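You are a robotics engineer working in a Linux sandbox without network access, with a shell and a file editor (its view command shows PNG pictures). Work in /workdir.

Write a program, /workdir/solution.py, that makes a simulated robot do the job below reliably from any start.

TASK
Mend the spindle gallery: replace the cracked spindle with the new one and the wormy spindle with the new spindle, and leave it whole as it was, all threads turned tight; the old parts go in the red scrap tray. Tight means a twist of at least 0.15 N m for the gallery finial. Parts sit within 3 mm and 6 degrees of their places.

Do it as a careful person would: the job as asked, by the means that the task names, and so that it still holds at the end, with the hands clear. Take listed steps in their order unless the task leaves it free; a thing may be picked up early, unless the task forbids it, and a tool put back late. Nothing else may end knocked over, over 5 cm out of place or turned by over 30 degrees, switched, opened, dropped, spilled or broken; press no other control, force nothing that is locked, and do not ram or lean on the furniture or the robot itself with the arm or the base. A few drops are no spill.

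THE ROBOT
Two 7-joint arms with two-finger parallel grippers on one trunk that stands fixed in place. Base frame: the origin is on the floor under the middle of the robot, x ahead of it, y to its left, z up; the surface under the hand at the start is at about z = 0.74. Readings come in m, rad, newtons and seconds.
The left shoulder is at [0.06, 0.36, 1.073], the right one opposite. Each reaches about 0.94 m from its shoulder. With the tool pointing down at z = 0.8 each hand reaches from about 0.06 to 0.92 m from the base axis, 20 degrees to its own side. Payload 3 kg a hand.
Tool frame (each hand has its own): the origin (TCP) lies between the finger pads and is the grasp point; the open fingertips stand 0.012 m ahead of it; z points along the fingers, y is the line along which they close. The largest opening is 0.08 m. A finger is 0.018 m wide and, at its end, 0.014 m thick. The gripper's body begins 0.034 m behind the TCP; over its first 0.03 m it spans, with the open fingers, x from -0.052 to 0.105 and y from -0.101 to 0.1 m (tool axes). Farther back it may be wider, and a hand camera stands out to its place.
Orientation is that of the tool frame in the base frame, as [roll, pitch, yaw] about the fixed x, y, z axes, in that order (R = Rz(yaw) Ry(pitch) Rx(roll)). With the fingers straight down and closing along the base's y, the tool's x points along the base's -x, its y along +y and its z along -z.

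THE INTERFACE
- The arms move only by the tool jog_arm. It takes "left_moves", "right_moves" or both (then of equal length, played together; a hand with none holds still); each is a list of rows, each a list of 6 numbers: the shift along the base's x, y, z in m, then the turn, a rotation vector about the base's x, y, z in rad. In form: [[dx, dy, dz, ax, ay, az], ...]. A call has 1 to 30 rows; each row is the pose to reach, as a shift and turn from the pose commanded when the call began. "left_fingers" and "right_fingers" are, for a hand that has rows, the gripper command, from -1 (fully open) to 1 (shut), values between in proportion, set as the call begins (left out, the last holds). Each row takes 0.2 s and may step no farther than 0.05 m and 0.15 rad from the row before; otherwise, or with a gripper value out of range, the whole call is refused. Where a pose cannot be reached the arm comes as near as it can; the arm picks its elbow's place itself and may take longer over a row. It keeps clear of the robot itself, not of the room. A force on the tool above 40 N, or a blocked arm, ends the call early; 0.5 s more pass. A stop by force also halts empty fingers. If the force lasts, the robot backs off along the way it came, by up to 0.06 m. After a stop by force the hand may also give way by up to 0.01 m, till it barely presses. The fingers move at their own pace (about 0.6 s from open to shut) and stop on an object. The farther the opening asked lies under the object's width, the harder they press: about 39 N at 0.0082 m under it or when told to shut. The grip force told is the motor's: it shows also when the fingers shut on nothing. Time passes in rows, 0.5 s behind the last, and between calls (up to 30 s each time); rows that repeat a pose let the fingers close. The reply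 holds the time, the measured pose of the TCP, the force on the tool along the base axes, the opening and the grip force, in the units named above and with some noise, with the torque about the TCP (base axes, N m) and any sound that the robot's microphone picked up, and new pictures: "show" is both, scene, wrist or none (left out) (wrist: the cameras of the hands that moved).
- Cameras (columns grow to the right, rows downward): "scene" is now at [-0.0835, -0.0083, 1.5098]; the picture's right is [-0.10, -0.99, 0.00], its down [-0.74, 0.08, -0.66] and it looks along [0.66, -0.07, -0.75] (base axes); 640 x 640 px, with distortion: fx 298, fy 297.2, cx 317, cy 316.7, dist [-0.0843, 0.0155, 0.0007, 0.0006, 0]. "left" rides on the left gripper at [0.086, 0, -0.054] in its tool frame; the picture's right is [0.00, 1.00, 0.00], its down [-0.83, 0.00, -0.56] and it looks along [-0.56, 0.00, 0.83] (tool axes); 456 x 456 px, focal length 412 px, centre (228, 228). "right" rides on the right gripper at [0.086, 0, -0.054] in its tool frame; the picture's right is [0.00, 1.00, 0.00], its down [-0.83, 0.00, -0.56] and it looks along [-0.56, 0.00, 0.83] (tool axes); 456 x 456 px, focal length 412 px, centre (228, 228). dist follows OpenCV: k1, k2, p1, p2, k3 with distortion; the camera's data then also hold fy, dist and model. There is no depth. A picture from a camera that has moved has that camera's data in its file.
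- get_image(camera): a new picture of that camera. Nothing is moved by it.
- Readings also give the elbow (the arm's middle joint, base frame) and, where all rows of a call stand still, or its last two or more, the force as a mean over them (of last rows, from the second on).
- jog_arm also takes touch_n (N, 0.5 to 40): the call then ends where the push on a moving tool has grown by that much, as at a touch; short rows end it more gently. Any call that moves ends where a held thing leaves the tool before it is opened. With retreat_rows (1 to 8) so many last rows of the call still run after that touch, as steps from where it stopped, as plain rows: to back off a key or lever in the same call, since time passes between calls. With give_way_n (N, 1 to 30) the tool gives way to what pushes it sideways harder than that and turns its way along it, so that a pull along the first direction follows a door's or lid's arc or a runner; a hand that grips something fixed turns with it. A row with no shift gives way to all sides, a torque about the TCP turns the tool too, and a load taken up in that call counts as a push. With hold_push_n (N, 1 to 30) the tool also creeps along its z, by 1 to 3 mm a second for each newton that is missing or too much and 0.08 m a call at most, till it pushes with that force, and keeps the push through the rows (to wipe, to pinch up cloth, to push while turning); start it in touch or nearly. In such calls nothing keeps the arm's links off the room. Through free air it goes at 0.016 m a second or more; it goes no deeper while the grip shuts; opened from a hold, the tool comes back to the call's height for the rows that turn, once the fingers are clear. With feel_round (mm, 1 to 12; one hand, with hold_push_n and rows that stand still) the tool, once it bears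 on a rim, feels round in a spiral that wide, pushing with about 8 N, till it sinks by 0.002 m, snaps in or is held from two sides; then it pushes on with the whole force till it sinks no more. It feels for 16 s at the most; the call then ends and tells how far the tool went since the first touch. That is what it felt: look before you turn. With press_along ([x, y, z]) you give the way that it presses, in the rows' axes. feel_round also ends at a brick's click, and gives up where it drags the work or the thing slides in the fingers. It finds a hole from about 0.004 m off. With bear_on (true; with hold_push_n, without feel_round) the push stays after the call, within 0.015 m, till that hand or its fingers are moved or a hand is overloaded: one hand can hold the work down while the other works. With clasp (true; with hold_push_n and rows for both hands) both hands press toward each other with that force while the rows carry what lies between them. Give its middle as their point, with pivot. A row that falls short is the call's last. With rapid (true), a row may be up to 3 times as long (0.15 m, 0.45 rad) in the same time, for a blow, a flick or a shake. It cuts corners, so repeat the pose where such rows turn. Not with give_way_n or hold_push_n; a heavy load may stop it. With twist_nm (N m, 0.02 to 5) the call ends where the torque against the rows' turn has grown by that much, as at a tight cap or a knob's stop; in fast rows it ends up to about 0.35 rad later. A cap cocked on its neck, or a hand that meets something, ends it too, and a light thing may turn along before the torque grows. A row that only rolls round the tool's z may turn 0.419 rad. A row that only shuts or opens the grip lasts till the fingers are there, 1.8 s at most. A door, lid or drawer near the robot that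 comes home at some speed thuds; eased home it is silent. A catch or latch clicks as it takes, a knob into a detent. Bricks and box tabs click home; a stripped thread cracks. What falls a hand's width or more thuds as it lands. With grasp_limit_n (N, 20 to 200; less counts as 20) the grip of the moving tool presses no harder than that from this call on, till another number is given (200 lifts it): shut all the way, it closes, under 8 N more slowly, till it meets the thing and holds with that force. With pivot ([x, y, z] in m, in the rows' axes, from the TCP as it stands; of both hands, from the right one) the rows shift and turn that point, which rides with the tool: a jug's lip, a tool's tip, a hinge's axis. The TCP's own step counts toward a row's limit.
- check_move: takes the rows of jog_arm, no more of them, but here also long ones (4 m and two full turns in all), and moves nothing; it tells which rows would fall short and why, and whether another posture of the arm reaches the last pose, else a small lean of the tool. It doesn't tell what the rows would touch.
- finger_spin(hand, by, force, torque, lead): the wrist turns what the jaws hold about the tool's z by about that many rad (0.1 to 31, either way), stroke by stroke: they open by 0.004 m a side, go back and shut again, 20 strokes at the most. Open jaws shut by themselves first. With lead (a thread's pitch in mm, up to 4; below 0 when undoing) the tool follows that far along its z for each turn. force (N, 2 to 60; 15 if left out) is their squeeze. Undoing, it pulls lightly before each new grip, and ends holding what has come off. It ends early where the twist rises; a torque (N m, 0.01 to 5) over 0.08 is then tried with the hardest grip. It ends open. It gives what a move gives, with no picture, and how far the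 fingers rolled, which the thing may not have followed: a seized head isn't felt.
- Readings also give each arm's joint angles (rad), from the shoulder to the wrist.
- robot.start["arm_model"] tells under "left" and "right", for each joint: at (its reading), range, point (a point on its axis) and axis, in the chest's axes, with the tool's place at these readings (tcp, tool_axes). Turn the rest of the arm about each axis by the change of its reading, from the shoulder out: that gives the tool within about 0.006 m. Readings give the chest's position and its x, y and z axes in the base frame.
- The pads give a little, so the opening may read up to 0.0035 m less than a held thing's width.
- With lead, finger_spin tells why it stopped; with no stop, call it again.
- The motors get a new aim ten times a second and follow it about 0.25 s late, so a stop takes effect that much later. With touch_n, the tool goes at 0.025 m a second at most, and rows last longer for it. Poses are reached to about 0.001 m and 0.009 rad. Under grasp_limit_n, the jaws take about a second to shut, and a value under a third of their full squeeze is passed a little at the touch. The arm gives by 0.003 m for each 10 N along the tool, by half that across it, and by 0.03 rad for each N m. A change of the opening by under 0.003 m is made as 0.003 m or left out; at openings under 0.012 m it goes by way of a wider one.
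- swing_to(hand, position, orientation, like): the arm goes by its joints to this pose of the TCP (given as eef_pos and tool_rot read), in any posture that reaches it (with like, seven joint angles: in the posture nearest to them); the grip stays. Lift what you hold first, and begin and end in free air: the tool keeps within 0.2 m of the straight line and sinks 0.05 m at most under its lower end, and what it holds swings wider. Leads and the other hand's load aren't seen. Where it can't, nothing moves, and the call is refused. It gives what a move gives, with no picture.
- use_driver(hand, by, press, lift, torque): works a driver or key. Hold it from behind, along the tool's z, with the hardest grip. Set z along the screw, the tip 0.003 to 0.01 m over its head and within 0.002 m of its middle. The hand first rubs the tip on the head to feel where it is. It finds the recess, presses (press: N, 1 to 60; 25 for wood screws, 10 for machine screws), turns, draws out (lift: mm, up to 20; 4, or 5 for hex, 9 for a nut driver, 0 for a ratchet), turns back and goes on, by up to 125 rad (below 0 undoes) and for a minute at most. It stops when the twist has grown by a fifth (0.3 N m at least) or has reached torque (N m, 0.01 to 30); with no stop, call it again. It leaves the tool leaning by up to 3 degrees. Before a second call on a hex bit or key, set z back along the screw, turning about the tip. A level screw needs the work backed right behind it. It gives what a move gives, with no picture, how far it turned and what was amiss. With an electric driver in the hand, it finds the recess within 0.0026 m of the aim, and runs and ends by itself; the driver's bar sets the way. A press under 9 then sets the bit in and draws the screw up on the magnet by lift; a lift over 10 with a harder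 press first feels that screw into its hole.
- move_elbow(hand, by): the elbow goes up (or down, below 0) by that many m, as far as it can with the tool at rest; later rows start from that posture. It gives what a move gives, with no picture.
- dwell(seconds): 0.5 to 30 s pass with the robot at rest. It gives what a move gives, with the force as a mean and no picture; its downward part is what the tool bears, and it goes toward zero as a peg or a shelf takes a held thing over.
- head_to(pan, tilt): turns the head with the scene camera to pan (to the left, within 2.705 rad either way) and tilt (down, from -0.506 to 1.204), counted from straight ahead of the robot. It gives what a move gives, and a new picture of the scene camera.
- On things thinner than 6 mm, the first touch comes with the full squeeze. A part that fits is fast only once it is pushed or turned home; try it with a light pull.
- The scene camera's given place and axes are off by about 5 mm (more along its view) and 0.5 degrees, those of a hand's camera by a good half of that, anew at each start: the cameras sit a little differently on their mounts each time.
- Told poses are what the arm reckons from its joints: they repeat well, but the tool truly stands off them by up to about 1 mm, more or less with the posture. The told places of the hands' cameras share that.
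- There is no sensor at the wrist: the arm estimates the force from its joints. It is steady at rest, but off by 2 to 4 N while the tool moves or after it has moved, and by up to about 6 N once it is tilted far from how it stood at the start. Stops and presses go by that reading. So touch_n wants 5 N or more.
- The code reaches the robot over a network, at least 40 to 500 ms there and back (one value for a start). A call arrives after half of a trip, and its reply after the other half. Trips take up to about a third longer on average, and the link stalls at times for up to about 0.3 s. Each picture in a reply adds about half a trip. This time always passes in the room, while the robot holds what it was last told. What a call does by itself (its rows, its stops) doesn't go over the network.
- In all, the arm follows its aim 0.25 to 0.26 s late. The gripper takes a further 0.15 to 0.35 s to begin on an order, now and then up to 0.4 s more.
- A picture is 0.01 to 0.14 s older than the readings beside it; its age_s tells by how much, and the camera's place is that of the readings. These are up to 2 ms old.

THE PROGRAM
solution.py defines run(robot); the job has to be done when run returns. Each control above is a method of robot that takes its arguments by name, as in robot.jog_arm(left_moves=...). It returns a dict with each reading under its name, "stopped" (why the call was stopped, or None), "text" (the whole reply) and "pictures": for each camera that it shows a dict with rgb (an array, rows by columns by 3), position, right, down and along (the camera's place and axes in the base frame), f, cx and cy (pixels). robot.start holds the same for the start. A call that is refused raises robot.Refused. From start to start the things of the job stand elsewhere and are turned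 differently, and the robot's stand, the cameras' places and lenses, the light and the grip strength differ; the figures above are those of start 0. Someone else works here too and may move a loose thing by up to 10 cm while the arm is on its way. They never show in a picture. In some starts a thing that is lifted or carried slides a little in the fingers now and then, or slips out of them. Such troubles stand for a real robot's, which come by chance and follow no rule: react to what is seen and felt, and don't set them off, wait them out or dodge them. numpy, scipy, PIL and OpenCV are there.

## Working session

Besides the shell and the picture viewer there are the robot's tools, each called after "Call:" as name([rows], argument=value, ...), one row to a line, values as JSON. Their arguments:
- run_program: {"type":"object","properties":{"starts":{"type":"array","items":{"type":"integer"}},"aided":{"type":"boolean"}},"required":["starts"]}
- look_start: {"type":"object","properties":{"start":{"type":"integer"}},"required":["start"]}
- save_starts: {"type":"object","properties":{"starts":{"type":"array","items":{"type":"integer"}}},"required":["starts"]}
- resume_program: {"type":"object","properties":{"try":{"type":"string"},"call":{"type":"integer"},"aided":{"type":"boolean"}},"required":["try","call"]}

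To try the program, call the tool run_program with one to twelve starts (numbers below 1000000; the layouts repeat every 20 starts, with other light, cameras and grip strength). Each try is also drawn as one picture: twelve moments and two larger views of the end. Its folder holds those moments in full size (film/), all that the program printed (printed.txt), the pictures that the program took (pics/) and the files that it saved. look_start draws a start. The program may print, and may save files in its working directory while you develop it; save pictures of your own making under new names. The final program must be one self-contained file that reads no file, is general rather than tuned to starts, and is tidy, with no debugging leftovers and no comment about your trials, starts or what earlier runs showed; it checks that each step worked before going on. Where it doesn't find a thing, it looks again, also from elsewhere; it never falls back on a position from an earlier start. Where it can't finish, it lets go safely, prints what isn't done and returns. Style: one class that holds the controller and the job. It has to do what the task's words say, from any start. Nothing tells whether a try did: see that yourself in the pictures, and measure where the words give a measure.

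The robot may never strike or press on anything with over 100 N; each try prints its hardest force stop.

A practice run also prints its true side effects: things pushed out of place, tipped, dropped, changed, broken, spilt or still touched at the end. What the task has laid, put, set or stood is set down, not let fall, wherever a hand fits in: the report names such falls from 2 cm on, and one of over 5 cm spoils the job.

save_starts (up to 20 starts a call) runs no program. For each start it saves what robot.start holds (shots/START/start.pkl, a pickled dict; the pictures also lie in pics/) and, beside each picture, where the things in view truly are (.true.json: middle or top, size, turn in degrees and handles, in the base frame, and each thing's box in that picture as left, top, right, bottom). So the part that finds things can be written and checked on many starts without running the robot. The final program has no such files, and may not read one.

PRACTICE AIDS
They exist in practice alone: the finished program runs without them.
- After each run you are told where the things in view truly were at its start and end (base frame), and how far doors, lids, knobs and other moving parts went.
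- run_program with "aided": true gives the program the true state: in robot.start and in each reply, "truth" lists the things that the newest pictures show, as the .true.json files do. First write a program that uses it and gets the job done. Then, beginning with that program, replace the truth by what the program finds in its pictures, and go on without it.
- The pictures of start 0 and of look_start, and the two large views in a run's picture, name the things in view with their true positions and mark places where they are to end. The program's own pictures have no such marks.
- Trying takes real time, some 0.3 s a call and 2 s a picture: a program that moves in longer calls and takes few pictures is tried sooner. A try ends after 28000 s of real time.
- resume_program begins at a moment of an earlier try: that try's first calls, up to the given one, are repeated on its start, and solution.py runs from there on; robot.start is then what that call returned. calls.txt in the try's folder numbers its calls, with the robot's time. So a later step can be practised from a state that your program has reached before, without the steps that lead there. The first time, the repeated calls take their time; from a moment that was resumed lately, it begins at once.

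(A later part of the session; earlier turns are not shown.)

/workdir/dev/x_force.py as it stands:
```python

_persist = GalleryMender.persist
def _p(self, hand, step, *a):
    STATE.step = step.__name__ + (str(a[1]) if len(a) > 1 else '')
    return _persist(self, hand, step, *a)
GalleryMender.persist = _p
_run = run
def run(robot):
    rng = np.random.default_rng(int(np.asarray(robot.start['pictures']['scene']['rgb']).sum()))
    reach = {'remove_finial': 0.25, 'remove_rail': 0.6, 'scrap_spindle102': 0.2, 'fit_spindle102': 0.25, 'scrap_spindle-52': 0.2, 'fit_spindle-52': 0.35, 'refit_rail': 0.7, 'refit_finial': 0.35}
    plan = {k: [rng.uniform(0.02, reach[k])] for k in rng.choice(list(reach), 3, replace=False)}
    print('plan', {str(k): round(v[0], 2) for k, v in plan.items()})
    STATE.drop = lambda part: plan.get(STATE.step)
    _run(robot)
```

```bash
cd /workdir && wc -l src/*.py dev/hooks.py dev/x_force.py && cat dev/build.sh && cat src/a_vision.py
```

```text
  491 src/a_vision.py
 1048 src/b_job.py
   87 dev/hooks.py
   14 dev/x_force.py
 1640 total
#!/bin/bash
cd /workdir
cat src/a_vision.py src/b_job.py > solution.py
[ "$1" = final ] || cat dev/hooks.py >> solution.py
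for f in "${@:2}"; do cat $f >> solution.py; done
python3 -m py_compile solution.py && wc -l solution.py; rm -rf __pycache__; date
"""Mends the spindle gallery: swaps its cracked and its wormy spindle for the new ones.

One hand unscrews the finial and holds the top rail aside while the other changes the spindles.
Things are found by their colour and outline, and measured by fitting their shapes to the edges
in the pictures. Shapes are given in mm; everything else is in m and rad.
"""
import itertools
from types import SimpleNamespace as NS

import cv2
import numpy as np
from scipy.ndimage import gaussian_filter1d
from scipy.spatial.transform import Rotation

MM = 0.001
X, Y, UP = np.eye(3)


# ---------------------------------------------------------------- poses

def turn(vector):
    return Rotation.from_rotvec(vector).as_matrix()


def pose(p=(0, 0, 0), R=None):
    T = np.eye(4)
    T[:3, 3] = p
    if R is not None:
        T[:3, :3] = R
    return T


def nudge(T, d):
    """T shifted by d[:3] and turned by d[3:], both in its own axes."""
    return T @ pose(d[:3], turn(d[3:]))


def place(T, points):
    return np.asarray(points, float) @ T[:3, :3].T + T[:3, 3]


def inverse(T):
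    return pose(-T[:3, :3].T @ T[:3, 3], T[:3, :3].T)


def raised(T, height):
    return pose(UP * height) @ T


def apart(A, B):
    return float(np.linalg.norm(A[:3, 3] - B[:3, 3]))


def heading(T):
    return float(np.arctan2(T[1, 0], T[0, 0]))


def tilt(T):
    return float(np.arccos(np.clip(T[2, 2], -1, 1)))


def unit(v):
    return v / np.maximum(np.linalg.norm(v, axis=-1, keepdims=True), 1e-12)


def lattice(span, step, axes=(X, Y)):
    """Shifts on a square grid that reaches span along each of the axes, both ways."""
    line = np.arange(-round(span / step), round(span / step) + 1) * step
    return np.array(list(itertools.product(line, repeat=len(axes)))) @ np.array(axes)


def turned(T, angles, axis=UP):
    """Copies of pose T, turned on the spot by each of the angles."""
    return [pose(T[:3, 3], turn(axis * angle) @ T[:3, :3]) for angle in angles]


# ---------------------------------------------------------------- shapes

def box(size, z, at=(0, 0)):
    low = np.array([at[0] - size[0] / 2, at[1] - size[1] / 2, z[0]]) * MM
    high = np.array([at[0] + size[0] / 2, at[1] + size[1] / 2, z[1]]) * MM
    return NS(kind='box', low=low, high=high)


def lathe(profile, at=(0, 0), lift=0):
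    """A turned solid; the profile lists (height, radius) from the bottom up."""
    z, r = np.array(profile, float).T * MM
    z, at = z + lift * MM, np.array(at) * MM
    return NS(kind='lathe', z=z, r=r, at=at, low=np.r_[at - r.max(), z[0]], high=np.r_[at + r.max(), z[-1]])


def bore(radius, z, at=(0, 0)):
    return NS(kind='bore', r=radius * MM, z=z * MM, at=np.array(at) * MM)


def thing(tint, shapes, trim=(), screens=()):
    """shapes have the tint; trim has edges to go by but another colour; screens only hide edges."""
    return NS(tint=tint, shapes=[*shapes, *trim], tinted=len(shapes),
              solids=[s for s in (*shapes, *trim, *screens) if s.kind != 'bore'])


def hidden(solids, points, eye, skin=0.15 * MM):
    """Which points have one of the solids between them and the eye."""
    way = eye - points
    way[np.abs(way) < 1e-9] = 1e-9
    out = np.zeros(len(points), bool)
    for s in solids:
        a, b = (s.low + skin - points) / way, (s.high - skin - points) / way
        enter = np.maximum(np.minimum(a, b).max(1), 0)
        leave = np.minimum(np.maximum(a, b).min(1), 1)
        hit = np.flatnonzero((enter < leave) & ~out)
        if s.kind == 'lathe' and len(hit):
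            t = np.linspace(enter[hit], leave[hit], 40, axis=1)
            q = points[hit, None] + t[..., None] * way[hit, None]
            radius = np.linalg.norm(q[..., :2] - s.at, axis=2)
            hit = hit[(radius < np.interp(q[..., 2], s.z, s.r) - skin).any(1)]
        out[hit] = True
    return out


def ring(at, radius, z, gap):
    angle = np.linspace(0, 2 * np.pi, int(np.clip(2 * np.pi * radius / gap, 12, 64)), endpoint=False)
    out = np.c_[np.cos(angle), np.sin(angle), 0 * angle]
    return np.r_[at, z] + radius * out, np.cross(UP, out), out


def outline(s, eye, gap):
    """Yields (points, tangents, outward directions, is-silhouette) for the edges of a shape."""
    if s.kind == 'bore':
        points, tangents, out = ring(s.at, s.r, s.z, gap / 2)
        if eye[2] > s.z:
            yield points, tangents, -out, np.ones(len(points), bool)
    elif s.kind == 'box':
        axes = np.eye(3)
        for k, i, j in ((0, 1, 2), (1, 2, 0), (2, 0, 1)):
            count = max(2, int((s.high[k] - s.low[k]) / gap / 2))
            along = np.linspace(s.low[k], s.high[k], count + 2)[1:-1]
            for (si, ci), (sj, cj) in itertools.product(((-1, s.low[i]), (1, s.high[i])),
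                                                        ((-1, s.low[j]), (1, s.high[j]))):
                faces = int(si * (eye[i] - ci) > 0) + int(sj * (eye[j] - cj) > 0)
                if faces:
                    yield (np.outer(along, axes[k]) + ci * axes[i] + cj * axes[j], np.tile(axes[k], (count, 1)),
                           np.tile(si * axes[i] + sj * axes[j], (count, 1)), np.full(count, faces == 1))
    else:
        z, r = np.r_[s.z[0], s.z, s.z[-1]], np.r_[0, s.r, 0]
        slope = unit(np.c_[np.diff(r), np.diff(z)])
        e = eye[:2] - s.at
        far, bearing = np.linalg.norm(e) + 1e-9, np.arctan2(e[1], e[0])
        for i, (dr, dz) in enumerate(slope):
            if i:
                points, tangents, out = ring(s.at, r[i], z[i], gap)
                normals = [b * out - a * UP for a, b in slope[i - 1:i + 1]]
                faces = sum(((n * (eye - points)).sum(1) > 0).astype(int) for n in normals)
                bend = slope[i - 1, 0] * dz - slope[i - 1, 1] * dr
                keep = ((faces == 1) & (bend > 0)) | ((faces == 2) & (bend > 0.6))
                yield points[keep], tangents[keep], (normals[0] + normals[1])[keep], faces[keep] == 1
            cosine = (r[i] + (eye[2] - z[i]) * dr / dz) / far if dz > 0.1 else 1.0
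            count = round((z[i + 1] - z[i]) / gap)
            if abs(cosine) < 1 and count:
                share = (np.arange(count) + 0.5) / count
                for angle in (bearing + np.arccos(cosine), bearing - np.arccos(cosine)):
                    out = np.array([np.cos(angle), np.sin(angle), 0])
                    step = (r[i + 1] - r[i]) * out + (z[i + 1] - z[i]) * UP
                    yield (np.r_[s.at, z[i]] + r[i] * out + np.outer(share, step), np.tile(unit(step), (count, 1)),
                           np.tile(dz * out - dr * UP, (count, 1)), np.ones(count, bool))


# ---------------------------------------------------------------- the things of the job

SPINDLE_PROFILE = [(-11.2, 2.75), (-9.3, 4.5), (0, 4.5), (0, 9.45), (7.8, 9.45), (10.4, 6.1), (15.2, 8.1),
                   (19.8, 6.1), (32.1, 10.45), (41.6, 10.5), (65.8, 5.85), (71.2, 8.15), (76, 6), (79.3, 9.5),
                   (87.6, 9.5), (87.6, 4.05), (96.2, 4.05), (98.5, 2.1)]
FINIAL_PROFILE = [(0, 13.1), (10.3, 13.1), (13.2, 7.5), (17.5, 9.3), (25, 7.1), (30, 0.2)]
POST_PROFILE = [(44, 11), (48.6, 7.85), (62.2, 12.2), (84, 7.85), (90.6, 11)]

# Places in the gallery's own axes: x across it, away from the robot, y along it, z up from its underside.
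SLOTS = (-102, -52, 52, 102)
POSTS = (-152, 0, 152)
TABLE_Z, SLOT_Z, RAIL_Z, FINIAL_Z = -12, 22, 117, 124
STAND_HOLES, STAND_Z = (-30, 30), 24

BOARD = [box((90, 389), (TABLE_Z, 0))] + [box((14, 33), (0, 16.5), (x, y)) for x in (-30, 30) for y in (-168, 168)]
FRAME = [box((44, 340), (0, SLOT_Z))] + [
    part for y in POSTS
    for part in (box((25.2, 25.2), (22, 44), (0, y)), lathe(POST_PROFILE, (0, y)), box((25, 25), (90.6, 109.8), (0, y)))]
STUD = lathe([(109.8, 2.9), (129, 2.9), (130, 2)])
PINS = [lathe([(109.8, 4), (120, 4), (122.5, 2.2)], (0, y)) for y in POSTS if y]


def rail_shapes(z):
    """The rail's bar and its holes, with its middle at that height."""
    return [box((34, 340), (z - 7, z + 7))], [bore(5, z + 7, (0, y)) for y in SLOTS + POSTS if y]


def gallery(slots=SLOTS, rail=True, finial=True):
    """The gallery with spindles in these slots, and with or without its rail and finial."""
    spindles = [lathe(SPINDLE_PROFILE, (0, y), SLOT_Z) for y in slots]
    holes = [bore(4.9, SLOT_Z, (0, y)) for y in SLOTS if y not in slots]
    if not rail:
        return thing('teal', FRAME, [STUD, *PINS, *holes, *spindles], BOARD)
    bar, rail_holes = rail_shapes(RAIL_Z)
    top = lathe(FINIAL_PROFILE, lift=FINIAL_Z) if finial else STUD
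    return thing('teal', FRAME + bar, [top, *rail_holes], BOARD + spindles)


def stand(holes=STAND_HOLES):
    """The stand with spindles in these holes."""
    return thing('wood', [box((50, 120), (0, STAND_Z))] + [lathe(SPINDLE_PROFILE, (0, y), STAND_Z) for y in holes],
                 [bore(4.9, STAND_Z, (0, y)) for y in STAND_HOLES if y not in holes])


SPINDLE = thing('wood', [lathe(SPINDLE_PROFILE)])
FINIAL = thing('gold', [lathe(FINIAL_PROFILE)])
RAIL = thing('teal', *rail_shapes(0))
TRAY = thing('red', [box((135, 190), (0, 35))])
TRAY_FLOOR = 4
TRAY_WALLS = [box((135, 190), (0, TRAY_FLOOR))] + [
    wall for k in (-1, 1) for wall in (box((3, 190), (0, 35), (66 * k, 0)), box((135, 3), (0, 35), (0, 93.5 * k)))]


# ---------------------------------------------------------------- pictures

def ramp(value, low, high):
    return np.clip((value - low) / (high - low), 0, 1)


def make_view(picture, mount=np.zeros(6), covers=()):
    """A picture with its camera's pose and its colour maps; covers are (solids, pose) that block the sight."""
    told = pose(picture['position'], Rotation.from_matrix(
        np.c_[picture['right'], picture['down'], picture['along']]).as_matrix())
    rgb = cv2.GaussianBlur(np.asarray(picture['rgb'], np.float32), (0, 0), 0.6)
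    level = np.log(cv2.GaussianBlur(rgb, (0, 0), 0.7) + 8)
    hue = level[..., :2] - level[..., 1:]
    hue -= np.median(np.vstack([hue[np.abs(hue).max(2) < 0.15], np.zeros((1, 2), np.float32)]), 0)
    reddish, yellowish = hue[..., 0], hue[..., 1]
    red, gold = ramp(reddish - yellowish, 0.2, 0.5), ramp(yellowish, 0.4, 0.6) * ramp(reddish, -0.2, 0.0)
    tints = dict(teal=ramp(-reddish, 0.1, 0.4), red=red, gold=gold,
                 wood=ramp(yellowish, 0.07, 0.18) * ramp(reddish, -0.15, 0.0) * (1 - red) * (1 - gold),
                 plain=1 - ramp(np.abs(hue).max(2), 0.1, 0.2))
    return NS(rgb=rgb, tints=tints, told=told, eye=nudge(told, mount), covers=list(covers),
              focal=np.array([picture['f'], picture.get('fy', picture['f'])]),
              centre=np.array([picture['cx'], picture['cy']]), dist=picture.get('dist'))


def tinted(view, tint):
    """The view with one of its colour maps in place of the picture, which leaves few edges to mistake."""
    return NS(**{**vars(view), 'rgb': np.dstack([view.tints[tint] * 200] * 3).astype(np.float32)})


def project(view, points, eye=None):
    q = place(inverse(view.eye if eye is None else eye), points)
    depth = np.maximum(q[..., 2], 1e-4)
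    x, y = np.clip(q[..., 0] / depth, -2, 2), np.clip(q[..., 1] / depth, -2, 2)
    if view.dist is not None:
        k1, k2, p1, p2, k3 = view.dist
        r2 = x * x + y * y
        gain = 1 + r2 * (k1 + r2 * (k2 + r2 * k3))
        x, y = (x * gain + 2 * p1 * x * y + p2 * (r2 + 2 * x * x), y * gain + 2 * p2 * x * y + p1 * (r2 + 2 * y * y))
    return np.stack([x, y], -1) * view.focal + view.centre


def in_frame(view, pixels, margin=0):
    rows, columns = view.rgb.shape[:2]
    u, v = pixels[..., 0], pixels[..., 1]
    return (u >= margin) & (v >= margin) & (u <= columns - 1 - margin) & (v <= rows - 1 - margin)


def sample(image, pixels):
    flat = np.asarray(pixels, np.float32).reshape(-1, 2)
    padded = np.zeros((len(flat) // 1000 + 1, 1000, 2), np.float32)
    padded.reshape(-1, 2)[:len(flat)] = flat
    values = cv2.remap(image, padded, None, cv2.INTER_LINEAR, borderMode=cv2.BORDER_REPLICATE)
    return values.reshape(-1, *image.shape[2:])[:len(flat)].reshape(*pixels.shape[:-1], *image.shape[2:])


def behind(view, points, things, skin=0.15 * MM):
    """Which points lie behind one of the things, which are (solids, pose)."""
    out = np.zeros(len(points), bool)
    for solids, T in things:
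        out |= hidden(solids, place(inverse(T), points), place(inverse(T), view.eye[:3, 3]), skin)
    return out


def in_sight(view, points):
    return in_frame(view, project(view, points), 3) & ~behind(view, points, view.covers)


def covered(view, things):
    """The view, with these things blocking the sight as well."""
    return NS(**{**vars(view), 'covers': view.covers + list(things)})


def pixel_size(view, T):
    return max(apart(view.eye, T), 0.1) / view.focal[0]


def trace(view, what, T, spacing=3.0):
    """The visible edge points of a thing at pose T, with their pixels and outward normals there."""
    eye = place(inverse(T), view.eye[:3, 3])
    parts = [(*edge, np.full(len(edge[0]), i < what.tinted)) for i, s in enumerate(what.shapes)
             for edge in outline(s, eye, spacing * pixel_size(view, T))]
    points, tangents, outward, silhouette, coloured = (np.concatenate(c) for c in zip(*parts))
    keep = np.flatnonzero(in_sight(view, place(T, points)))
    keep = keep[~hidden(what.solids, points[keep], eye)]
    points = points[keep]
    pixels = project(view, place(T, points))
    along = unit(project(view, place(T, points + 1e-4 * tangents[keep])) - pixels)
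    normals = np.c_[along[:, 1], -along[:, 0]]
    out = project(view, place(T, points + 1e-4 * outward[keep])) - pixels
    normals *= np.where((normals * out).sum(1) < 0, -1, 1)[:, None]
    return NS(points=points, pixels=pixels, normals=normals, silhouette=silhouette[keep], tinted=coloured[keep])


def contrast(view, what, T, shifts, inset):
    """For each shift of pose T: how far the thing's tint lies just inside its outline and not just outside."""
    marks = trace(view, what, T, 5.0)
    rim = np.flatnonzero(marks.silhouette & marks.tinted)
    if len(rim) < 8:
        return np.zeros(len(shifts))
    rim = rim[np.linspace(0, len(rim) - 1, min(len(rim), 70)).astype(int)]
    pixels = project(view, place(T, marks.points[rim]) + shifts[:, None])
    out = max(1.5, inset / pixel_size(view, T)) * marks.normals[rim]
    tint = view.tints[what.tint]
    return ((sample(tint, pixels - out) - sample(tint, pixels + out)) * in_frame(view, pixels)).mean(1)


def search(views, what, poses, shifts, inset, count=1):
    """The best few of all poses with all shifts, by contrast, no two at the same place and turned alike."""
    scores = np.array([sum(contrast(view, what, T, shifts, inset) for view in views) for T in poses])
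    found = []
    for _ in range(count):
        i, j = np.unravel_index(scores.argmax(), scores.shape)
        found.append(pose(shifts[j]) @ poses[i])
        alike = [np.trace(T[:3, :3].T @ poses[i][:3, :3]) > 2.5 for T in poses]
        scores[np.ix_(alike, np.linalg.norm(shifts - shifts[j], axis=1) < 4 * inset)] = -np.inf
    return found


def find_edges(view, marks, reach):
    """For each mark, how far along its normal the clearest edge within reach lies, and how sure that is."""
    steps = np.arange(-reach - 2, reach + 2.01, 0.5)
    along = marks.normals[:, ::-1] * [-1, 1]
    lines = marks.pixels[:, None] + steps[None, :, None] * marks.normals[:, None]
    colours = sum(sample(view.rgb, lines + k * along[:, None]) for k in (-1, 0, 1)) / 3
    slope = np.linalg.norm(gaussian_filter1d(colours, 1.4, axis=1, order=1, mode='nearest'), axis=2) * 2
    clarity = slope / (np.linalg.norm(colours, axis=2).mean(1, keepdims=True) + 40)
    peak = (slope >= np.roll(slope, 1, 1)) & (slope > np.roll(slope, -1, 1)) & (np.abs(steps) <= reach)
    merit = peak * clarity / (clarity + 0.04) * np.exp(-0.5 * (steps / reach) ** 2)
    best = np.clip(merit.argmax(1), 1, len(steps) - 2)
    rows = np.arange(len(best))
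    a, b, c = (slope[rows, best + k] for k in (-1, 0, 1))
    offset = steps[best] + 0.5 * np.clip((a - c) / np.minimum(2 * (a - 2 * b + c), -1e-6), -0.5, 0.5)
    return offset, peak[rows, best] * ramp(clarity[rows, best], 0.008, 0.038)


def fit(views, what, T, spread, reach=6, axes=None, mount=None):
    """Refines pose T so that the thing's edges lie on those in the pictures, up to reach pixels away.

    spread is how far the pose may be off, along and about its own axes or those of the pose axes. With
    a mount, the camera's offset from its told place is refined too. support is the share of the outline
    that was found.
    """
    axes = T if axes is None else axes
    rest = inverse(axes) @ T
    spread, x = np.maximum(spread, 1e-6), np.zeros(6)
    if mount is not None:
        spread, x = np.r_[spread, [3 * MM] * 3, [0.006] * 3], np.r_[x, mount]
    for reach in np.geomspace(reach, 2, 4 + int(reach / 2)).round():
        found = []
        for view in views:
            if mount is not None:
                view.eye = nudge(view.told, x[6:])
            marks = trace(view, what, nudge(axes, x[:6]) @ rest)
            if marks.silhouette.sum() >= 6:
                offset, sure = find_edges(view, marks, reach)
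                found.append((view, marks, marks.pixels + offset[:, None] * marks.normals, sure))
        if not found:
            return NS(T=T, support=0.0, contrast=0.0, mount=mount)

        def misses(x):
            at = nudge(axes, x[:6]) @ rest
            return np.concatenate([
                ((project(v, place(at, m.points), None if mount is None else nudge(v.told, x[6:])) - seen)
                 * m.normals).sum(1) for v, m, seen, _ in found])

        sure, miss = np.concatenate([f[3] for f in found]), misses(x)
        J = np.stack([(misses(x + 1e-5 * e) - miss) / 1e-5 for e in np.eye(len(x))], 1) * spread
        step = np.zeros(len(x))
        for scale in np.geomspace(reach / 2, max(0.6, reach / 6), 6):
            weight = sure / (1 + ((miss + J @ step) / scale) ** 2) ** 2 / 4
            step = -np.linalg.solve(J.T @ (J * weight[:, None]) + np.eye(len(x)), J.T @ (weight * miss) + x / spread)
        x = x + step * spread
    good = (np.abs(miss + J @ step) < 1.0) & (sure > 0.3)
    T = nudge(axes, x[:6]) @ rest
    return NS(T=T, support=float(good[np.concatenate([f[1].silhouette for f in found])].mean()), mount=x[6:],
              contrast=float(np.mean([contrast(f[0], what, T, np.zeros((1, 3)), 1.5 * MM) for f in found])))


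def gaps(points, obstacles):
    """How far each point is from the nearest of the obstacles, which are (solids, pose)."""
    gap = np.full(len(points), np.inf)
    for solids, T in obstacles:
        local = place(inverse(T), points)
        for s in solids:
            gap = np.minimum(gap, np.linalg.norm(local - np.clip(local, s.low, s.high), axis=1))
    return gap


def locate(view, what, guess, span, angles=(0,), spread=(5 * MM, 5 * MM, 0, 0, 0, 0.05), avoid=()):
    """The best fit of a thing that stands level within span of the guess, turned by one of the angles."""
    step = np.clip(span / 30, 3 * MM, 8 * MM)
    shifts = lattice(span, step)
    shifts = shifts[gaps(guess[:3, 3] + shifts, avoid) > 0.02]
    pitch = abs(angles[1] - angles[0]) if len(angles) > 1 else 0.0
    fits = []
    for T in search([view], what, turned(guess, angles), shifts, 4 * MM, count=3):
        finer = turned(T, np.unique(np.linspace(-0.6, 0.6, 7) * pitch))
        T, = search([view], what, finer, lattice(1.5 * step, step / 4), 2 * MM)
        fits.append(fit([view], what, T, spread, reach=np.clip(3 * MM / pixel_size(view, T), 2, 6)))
    return max(fits, key=lambda f: f.support * f.contrast)


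def strays(views, tint, points, alike):
    """The points that show the tint in two views and lack it in none. Known things alike in tint do not count."""
    def shows(view, points):
        pixels = project(view, points)
        return in_frame(view, pixels) & (sample(view.tints[tint], pixels) > 0.5)

    points = points[sum(shows(view, points) for view in views) >= 2]
    for view in views:
        lacking = np.flatnonzero(~shows(view, points))
        points = np.delete(points, lacking[in_sight(view, points[lacking])], 0)
    votes = sum(shows(view, points) & in_sight(view, points)
                & ~behind(view, points + 0.3 * unit(points - view.eye[:3, 3]), alike, -2 * MM) for view in views)
    return points[votes >= 2]


def rods(points, length, radius):
    """Yields the middle and direction of straight runs among the points, the fullest first."""
    dice = np.random.default_rng(0)
    while len(points) >= 8:
        a, b = points[dice.integers(len(points), size=(2, 300))]
        off = points - (a + b)[:, None] / 2
        along = (off * unit(b - a)[:, None]).sum(2)
        near = (np.abs(along) < length / 2) & ((off ** 2).sum(2) - along ** 2 < radius ** 2)
        best = near[near.sum(1).argmax()]
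        if best.sum() < 8:
            return
        run, points = points[best], points[~best]
        yield run.mean(0), np.linalg.svd(run - run.mean(0), full_matrices=False)[2][0]


def lying(way):
    """The rotation that points z that way and keeps y level, with x pointing downward."""
    return turn(UP * np.arctan2(way[1], way[0])) @ turn(Y * np.arccos(np.clip(way[2], -1, 1)))


def find_fallen(views, what, points):
    """Fits of a thing that lies any way among these points, the best first."""
    body = what.solids[0]
    size, middle = body.high - body.low, (body.high + body.low) / 2
    maps, spread, fits = [tinted(view, what.tint) for view in views], np.repeat([5 * MM, 0.15], 3), []
    for centre, way in itertools.islice(rods(points, size.max(), 0.6 * np.median(size)), 4):
        along = lattice(size.max() / 2, size.max() / 40, [way])
        shifts = (along[:, None] + lattice(0.3 * np.median(size), 3 * MM, lying(way).T[:2])).reshape(-1, 3)
        if what is RAIL:
            turns = [[lying(way) @ turn(UP * roll) @ np.array([Y, UP, X]).T] for roll in np.arange(6) * np.pi / 6]
        elif what is SPINDLE:
            turns = [[lying(way)], [lying(-way)]]
        else:
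            turns = [[turn(UP * yaw) @ turn(Y * tip) for yaw in np.arange(12 if tip else 1) * np.pi / 6]
                     for tip in (0.0, 0.8, 1.5, 2.0)]
            shifts = lattice(6 * MM, 2 * MM, np.eye(3))
        for choice in turns:
            T, = search(views, what, [pose(centre - R @ middle, R) for R in choice], shifts, 2.5 * MM)
            T = fit(maps, what, T, spread, 8, T @ pose(middle)).T
            fits.append(fit(views, what, T, spread / 2, 4, T @ pose(middle)))
    return sorted(fits, key=lambda f: -f.support * f.contrast)


def blemishes(view, T):
    """Of the side of a spindle that faces the camera: the share that is dark, and the longest dark mark."""
    eye = place(inverse(T), view.eye[:3, 3])
    z, angle = np.meshgrid(np.arange(22, 64, 0.5) * MM, np.arctan2(eye[1], eye[0]) + np.linspace(-0.9, 0.9, 33),
                           indexing='ij')
    radius = np.interp(z, SPINDLE.shapes[0].z, SPINDLE.shapes[0].r)
    points = np.stack([radius * np.cos(angle), radius * np.sin(angle), z], -1)
    skin = sample(view.rgb, project(view, place(T, points))).sum(2)
    dark = skin < 0.62 * cv2.morphologyEx(skin, cv2.MORPH_CLOSE, np.ones((15, 15), np.uint8))
    stats = cv2.connectedComponentsWithStats(dark.astype(np.uint8))[2]
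    return NS(share=float(dark.mean()), length=stats[1:, cv2.CC_STAT_HEIGHT].max(initial=0) * 0.5 * MM)
```

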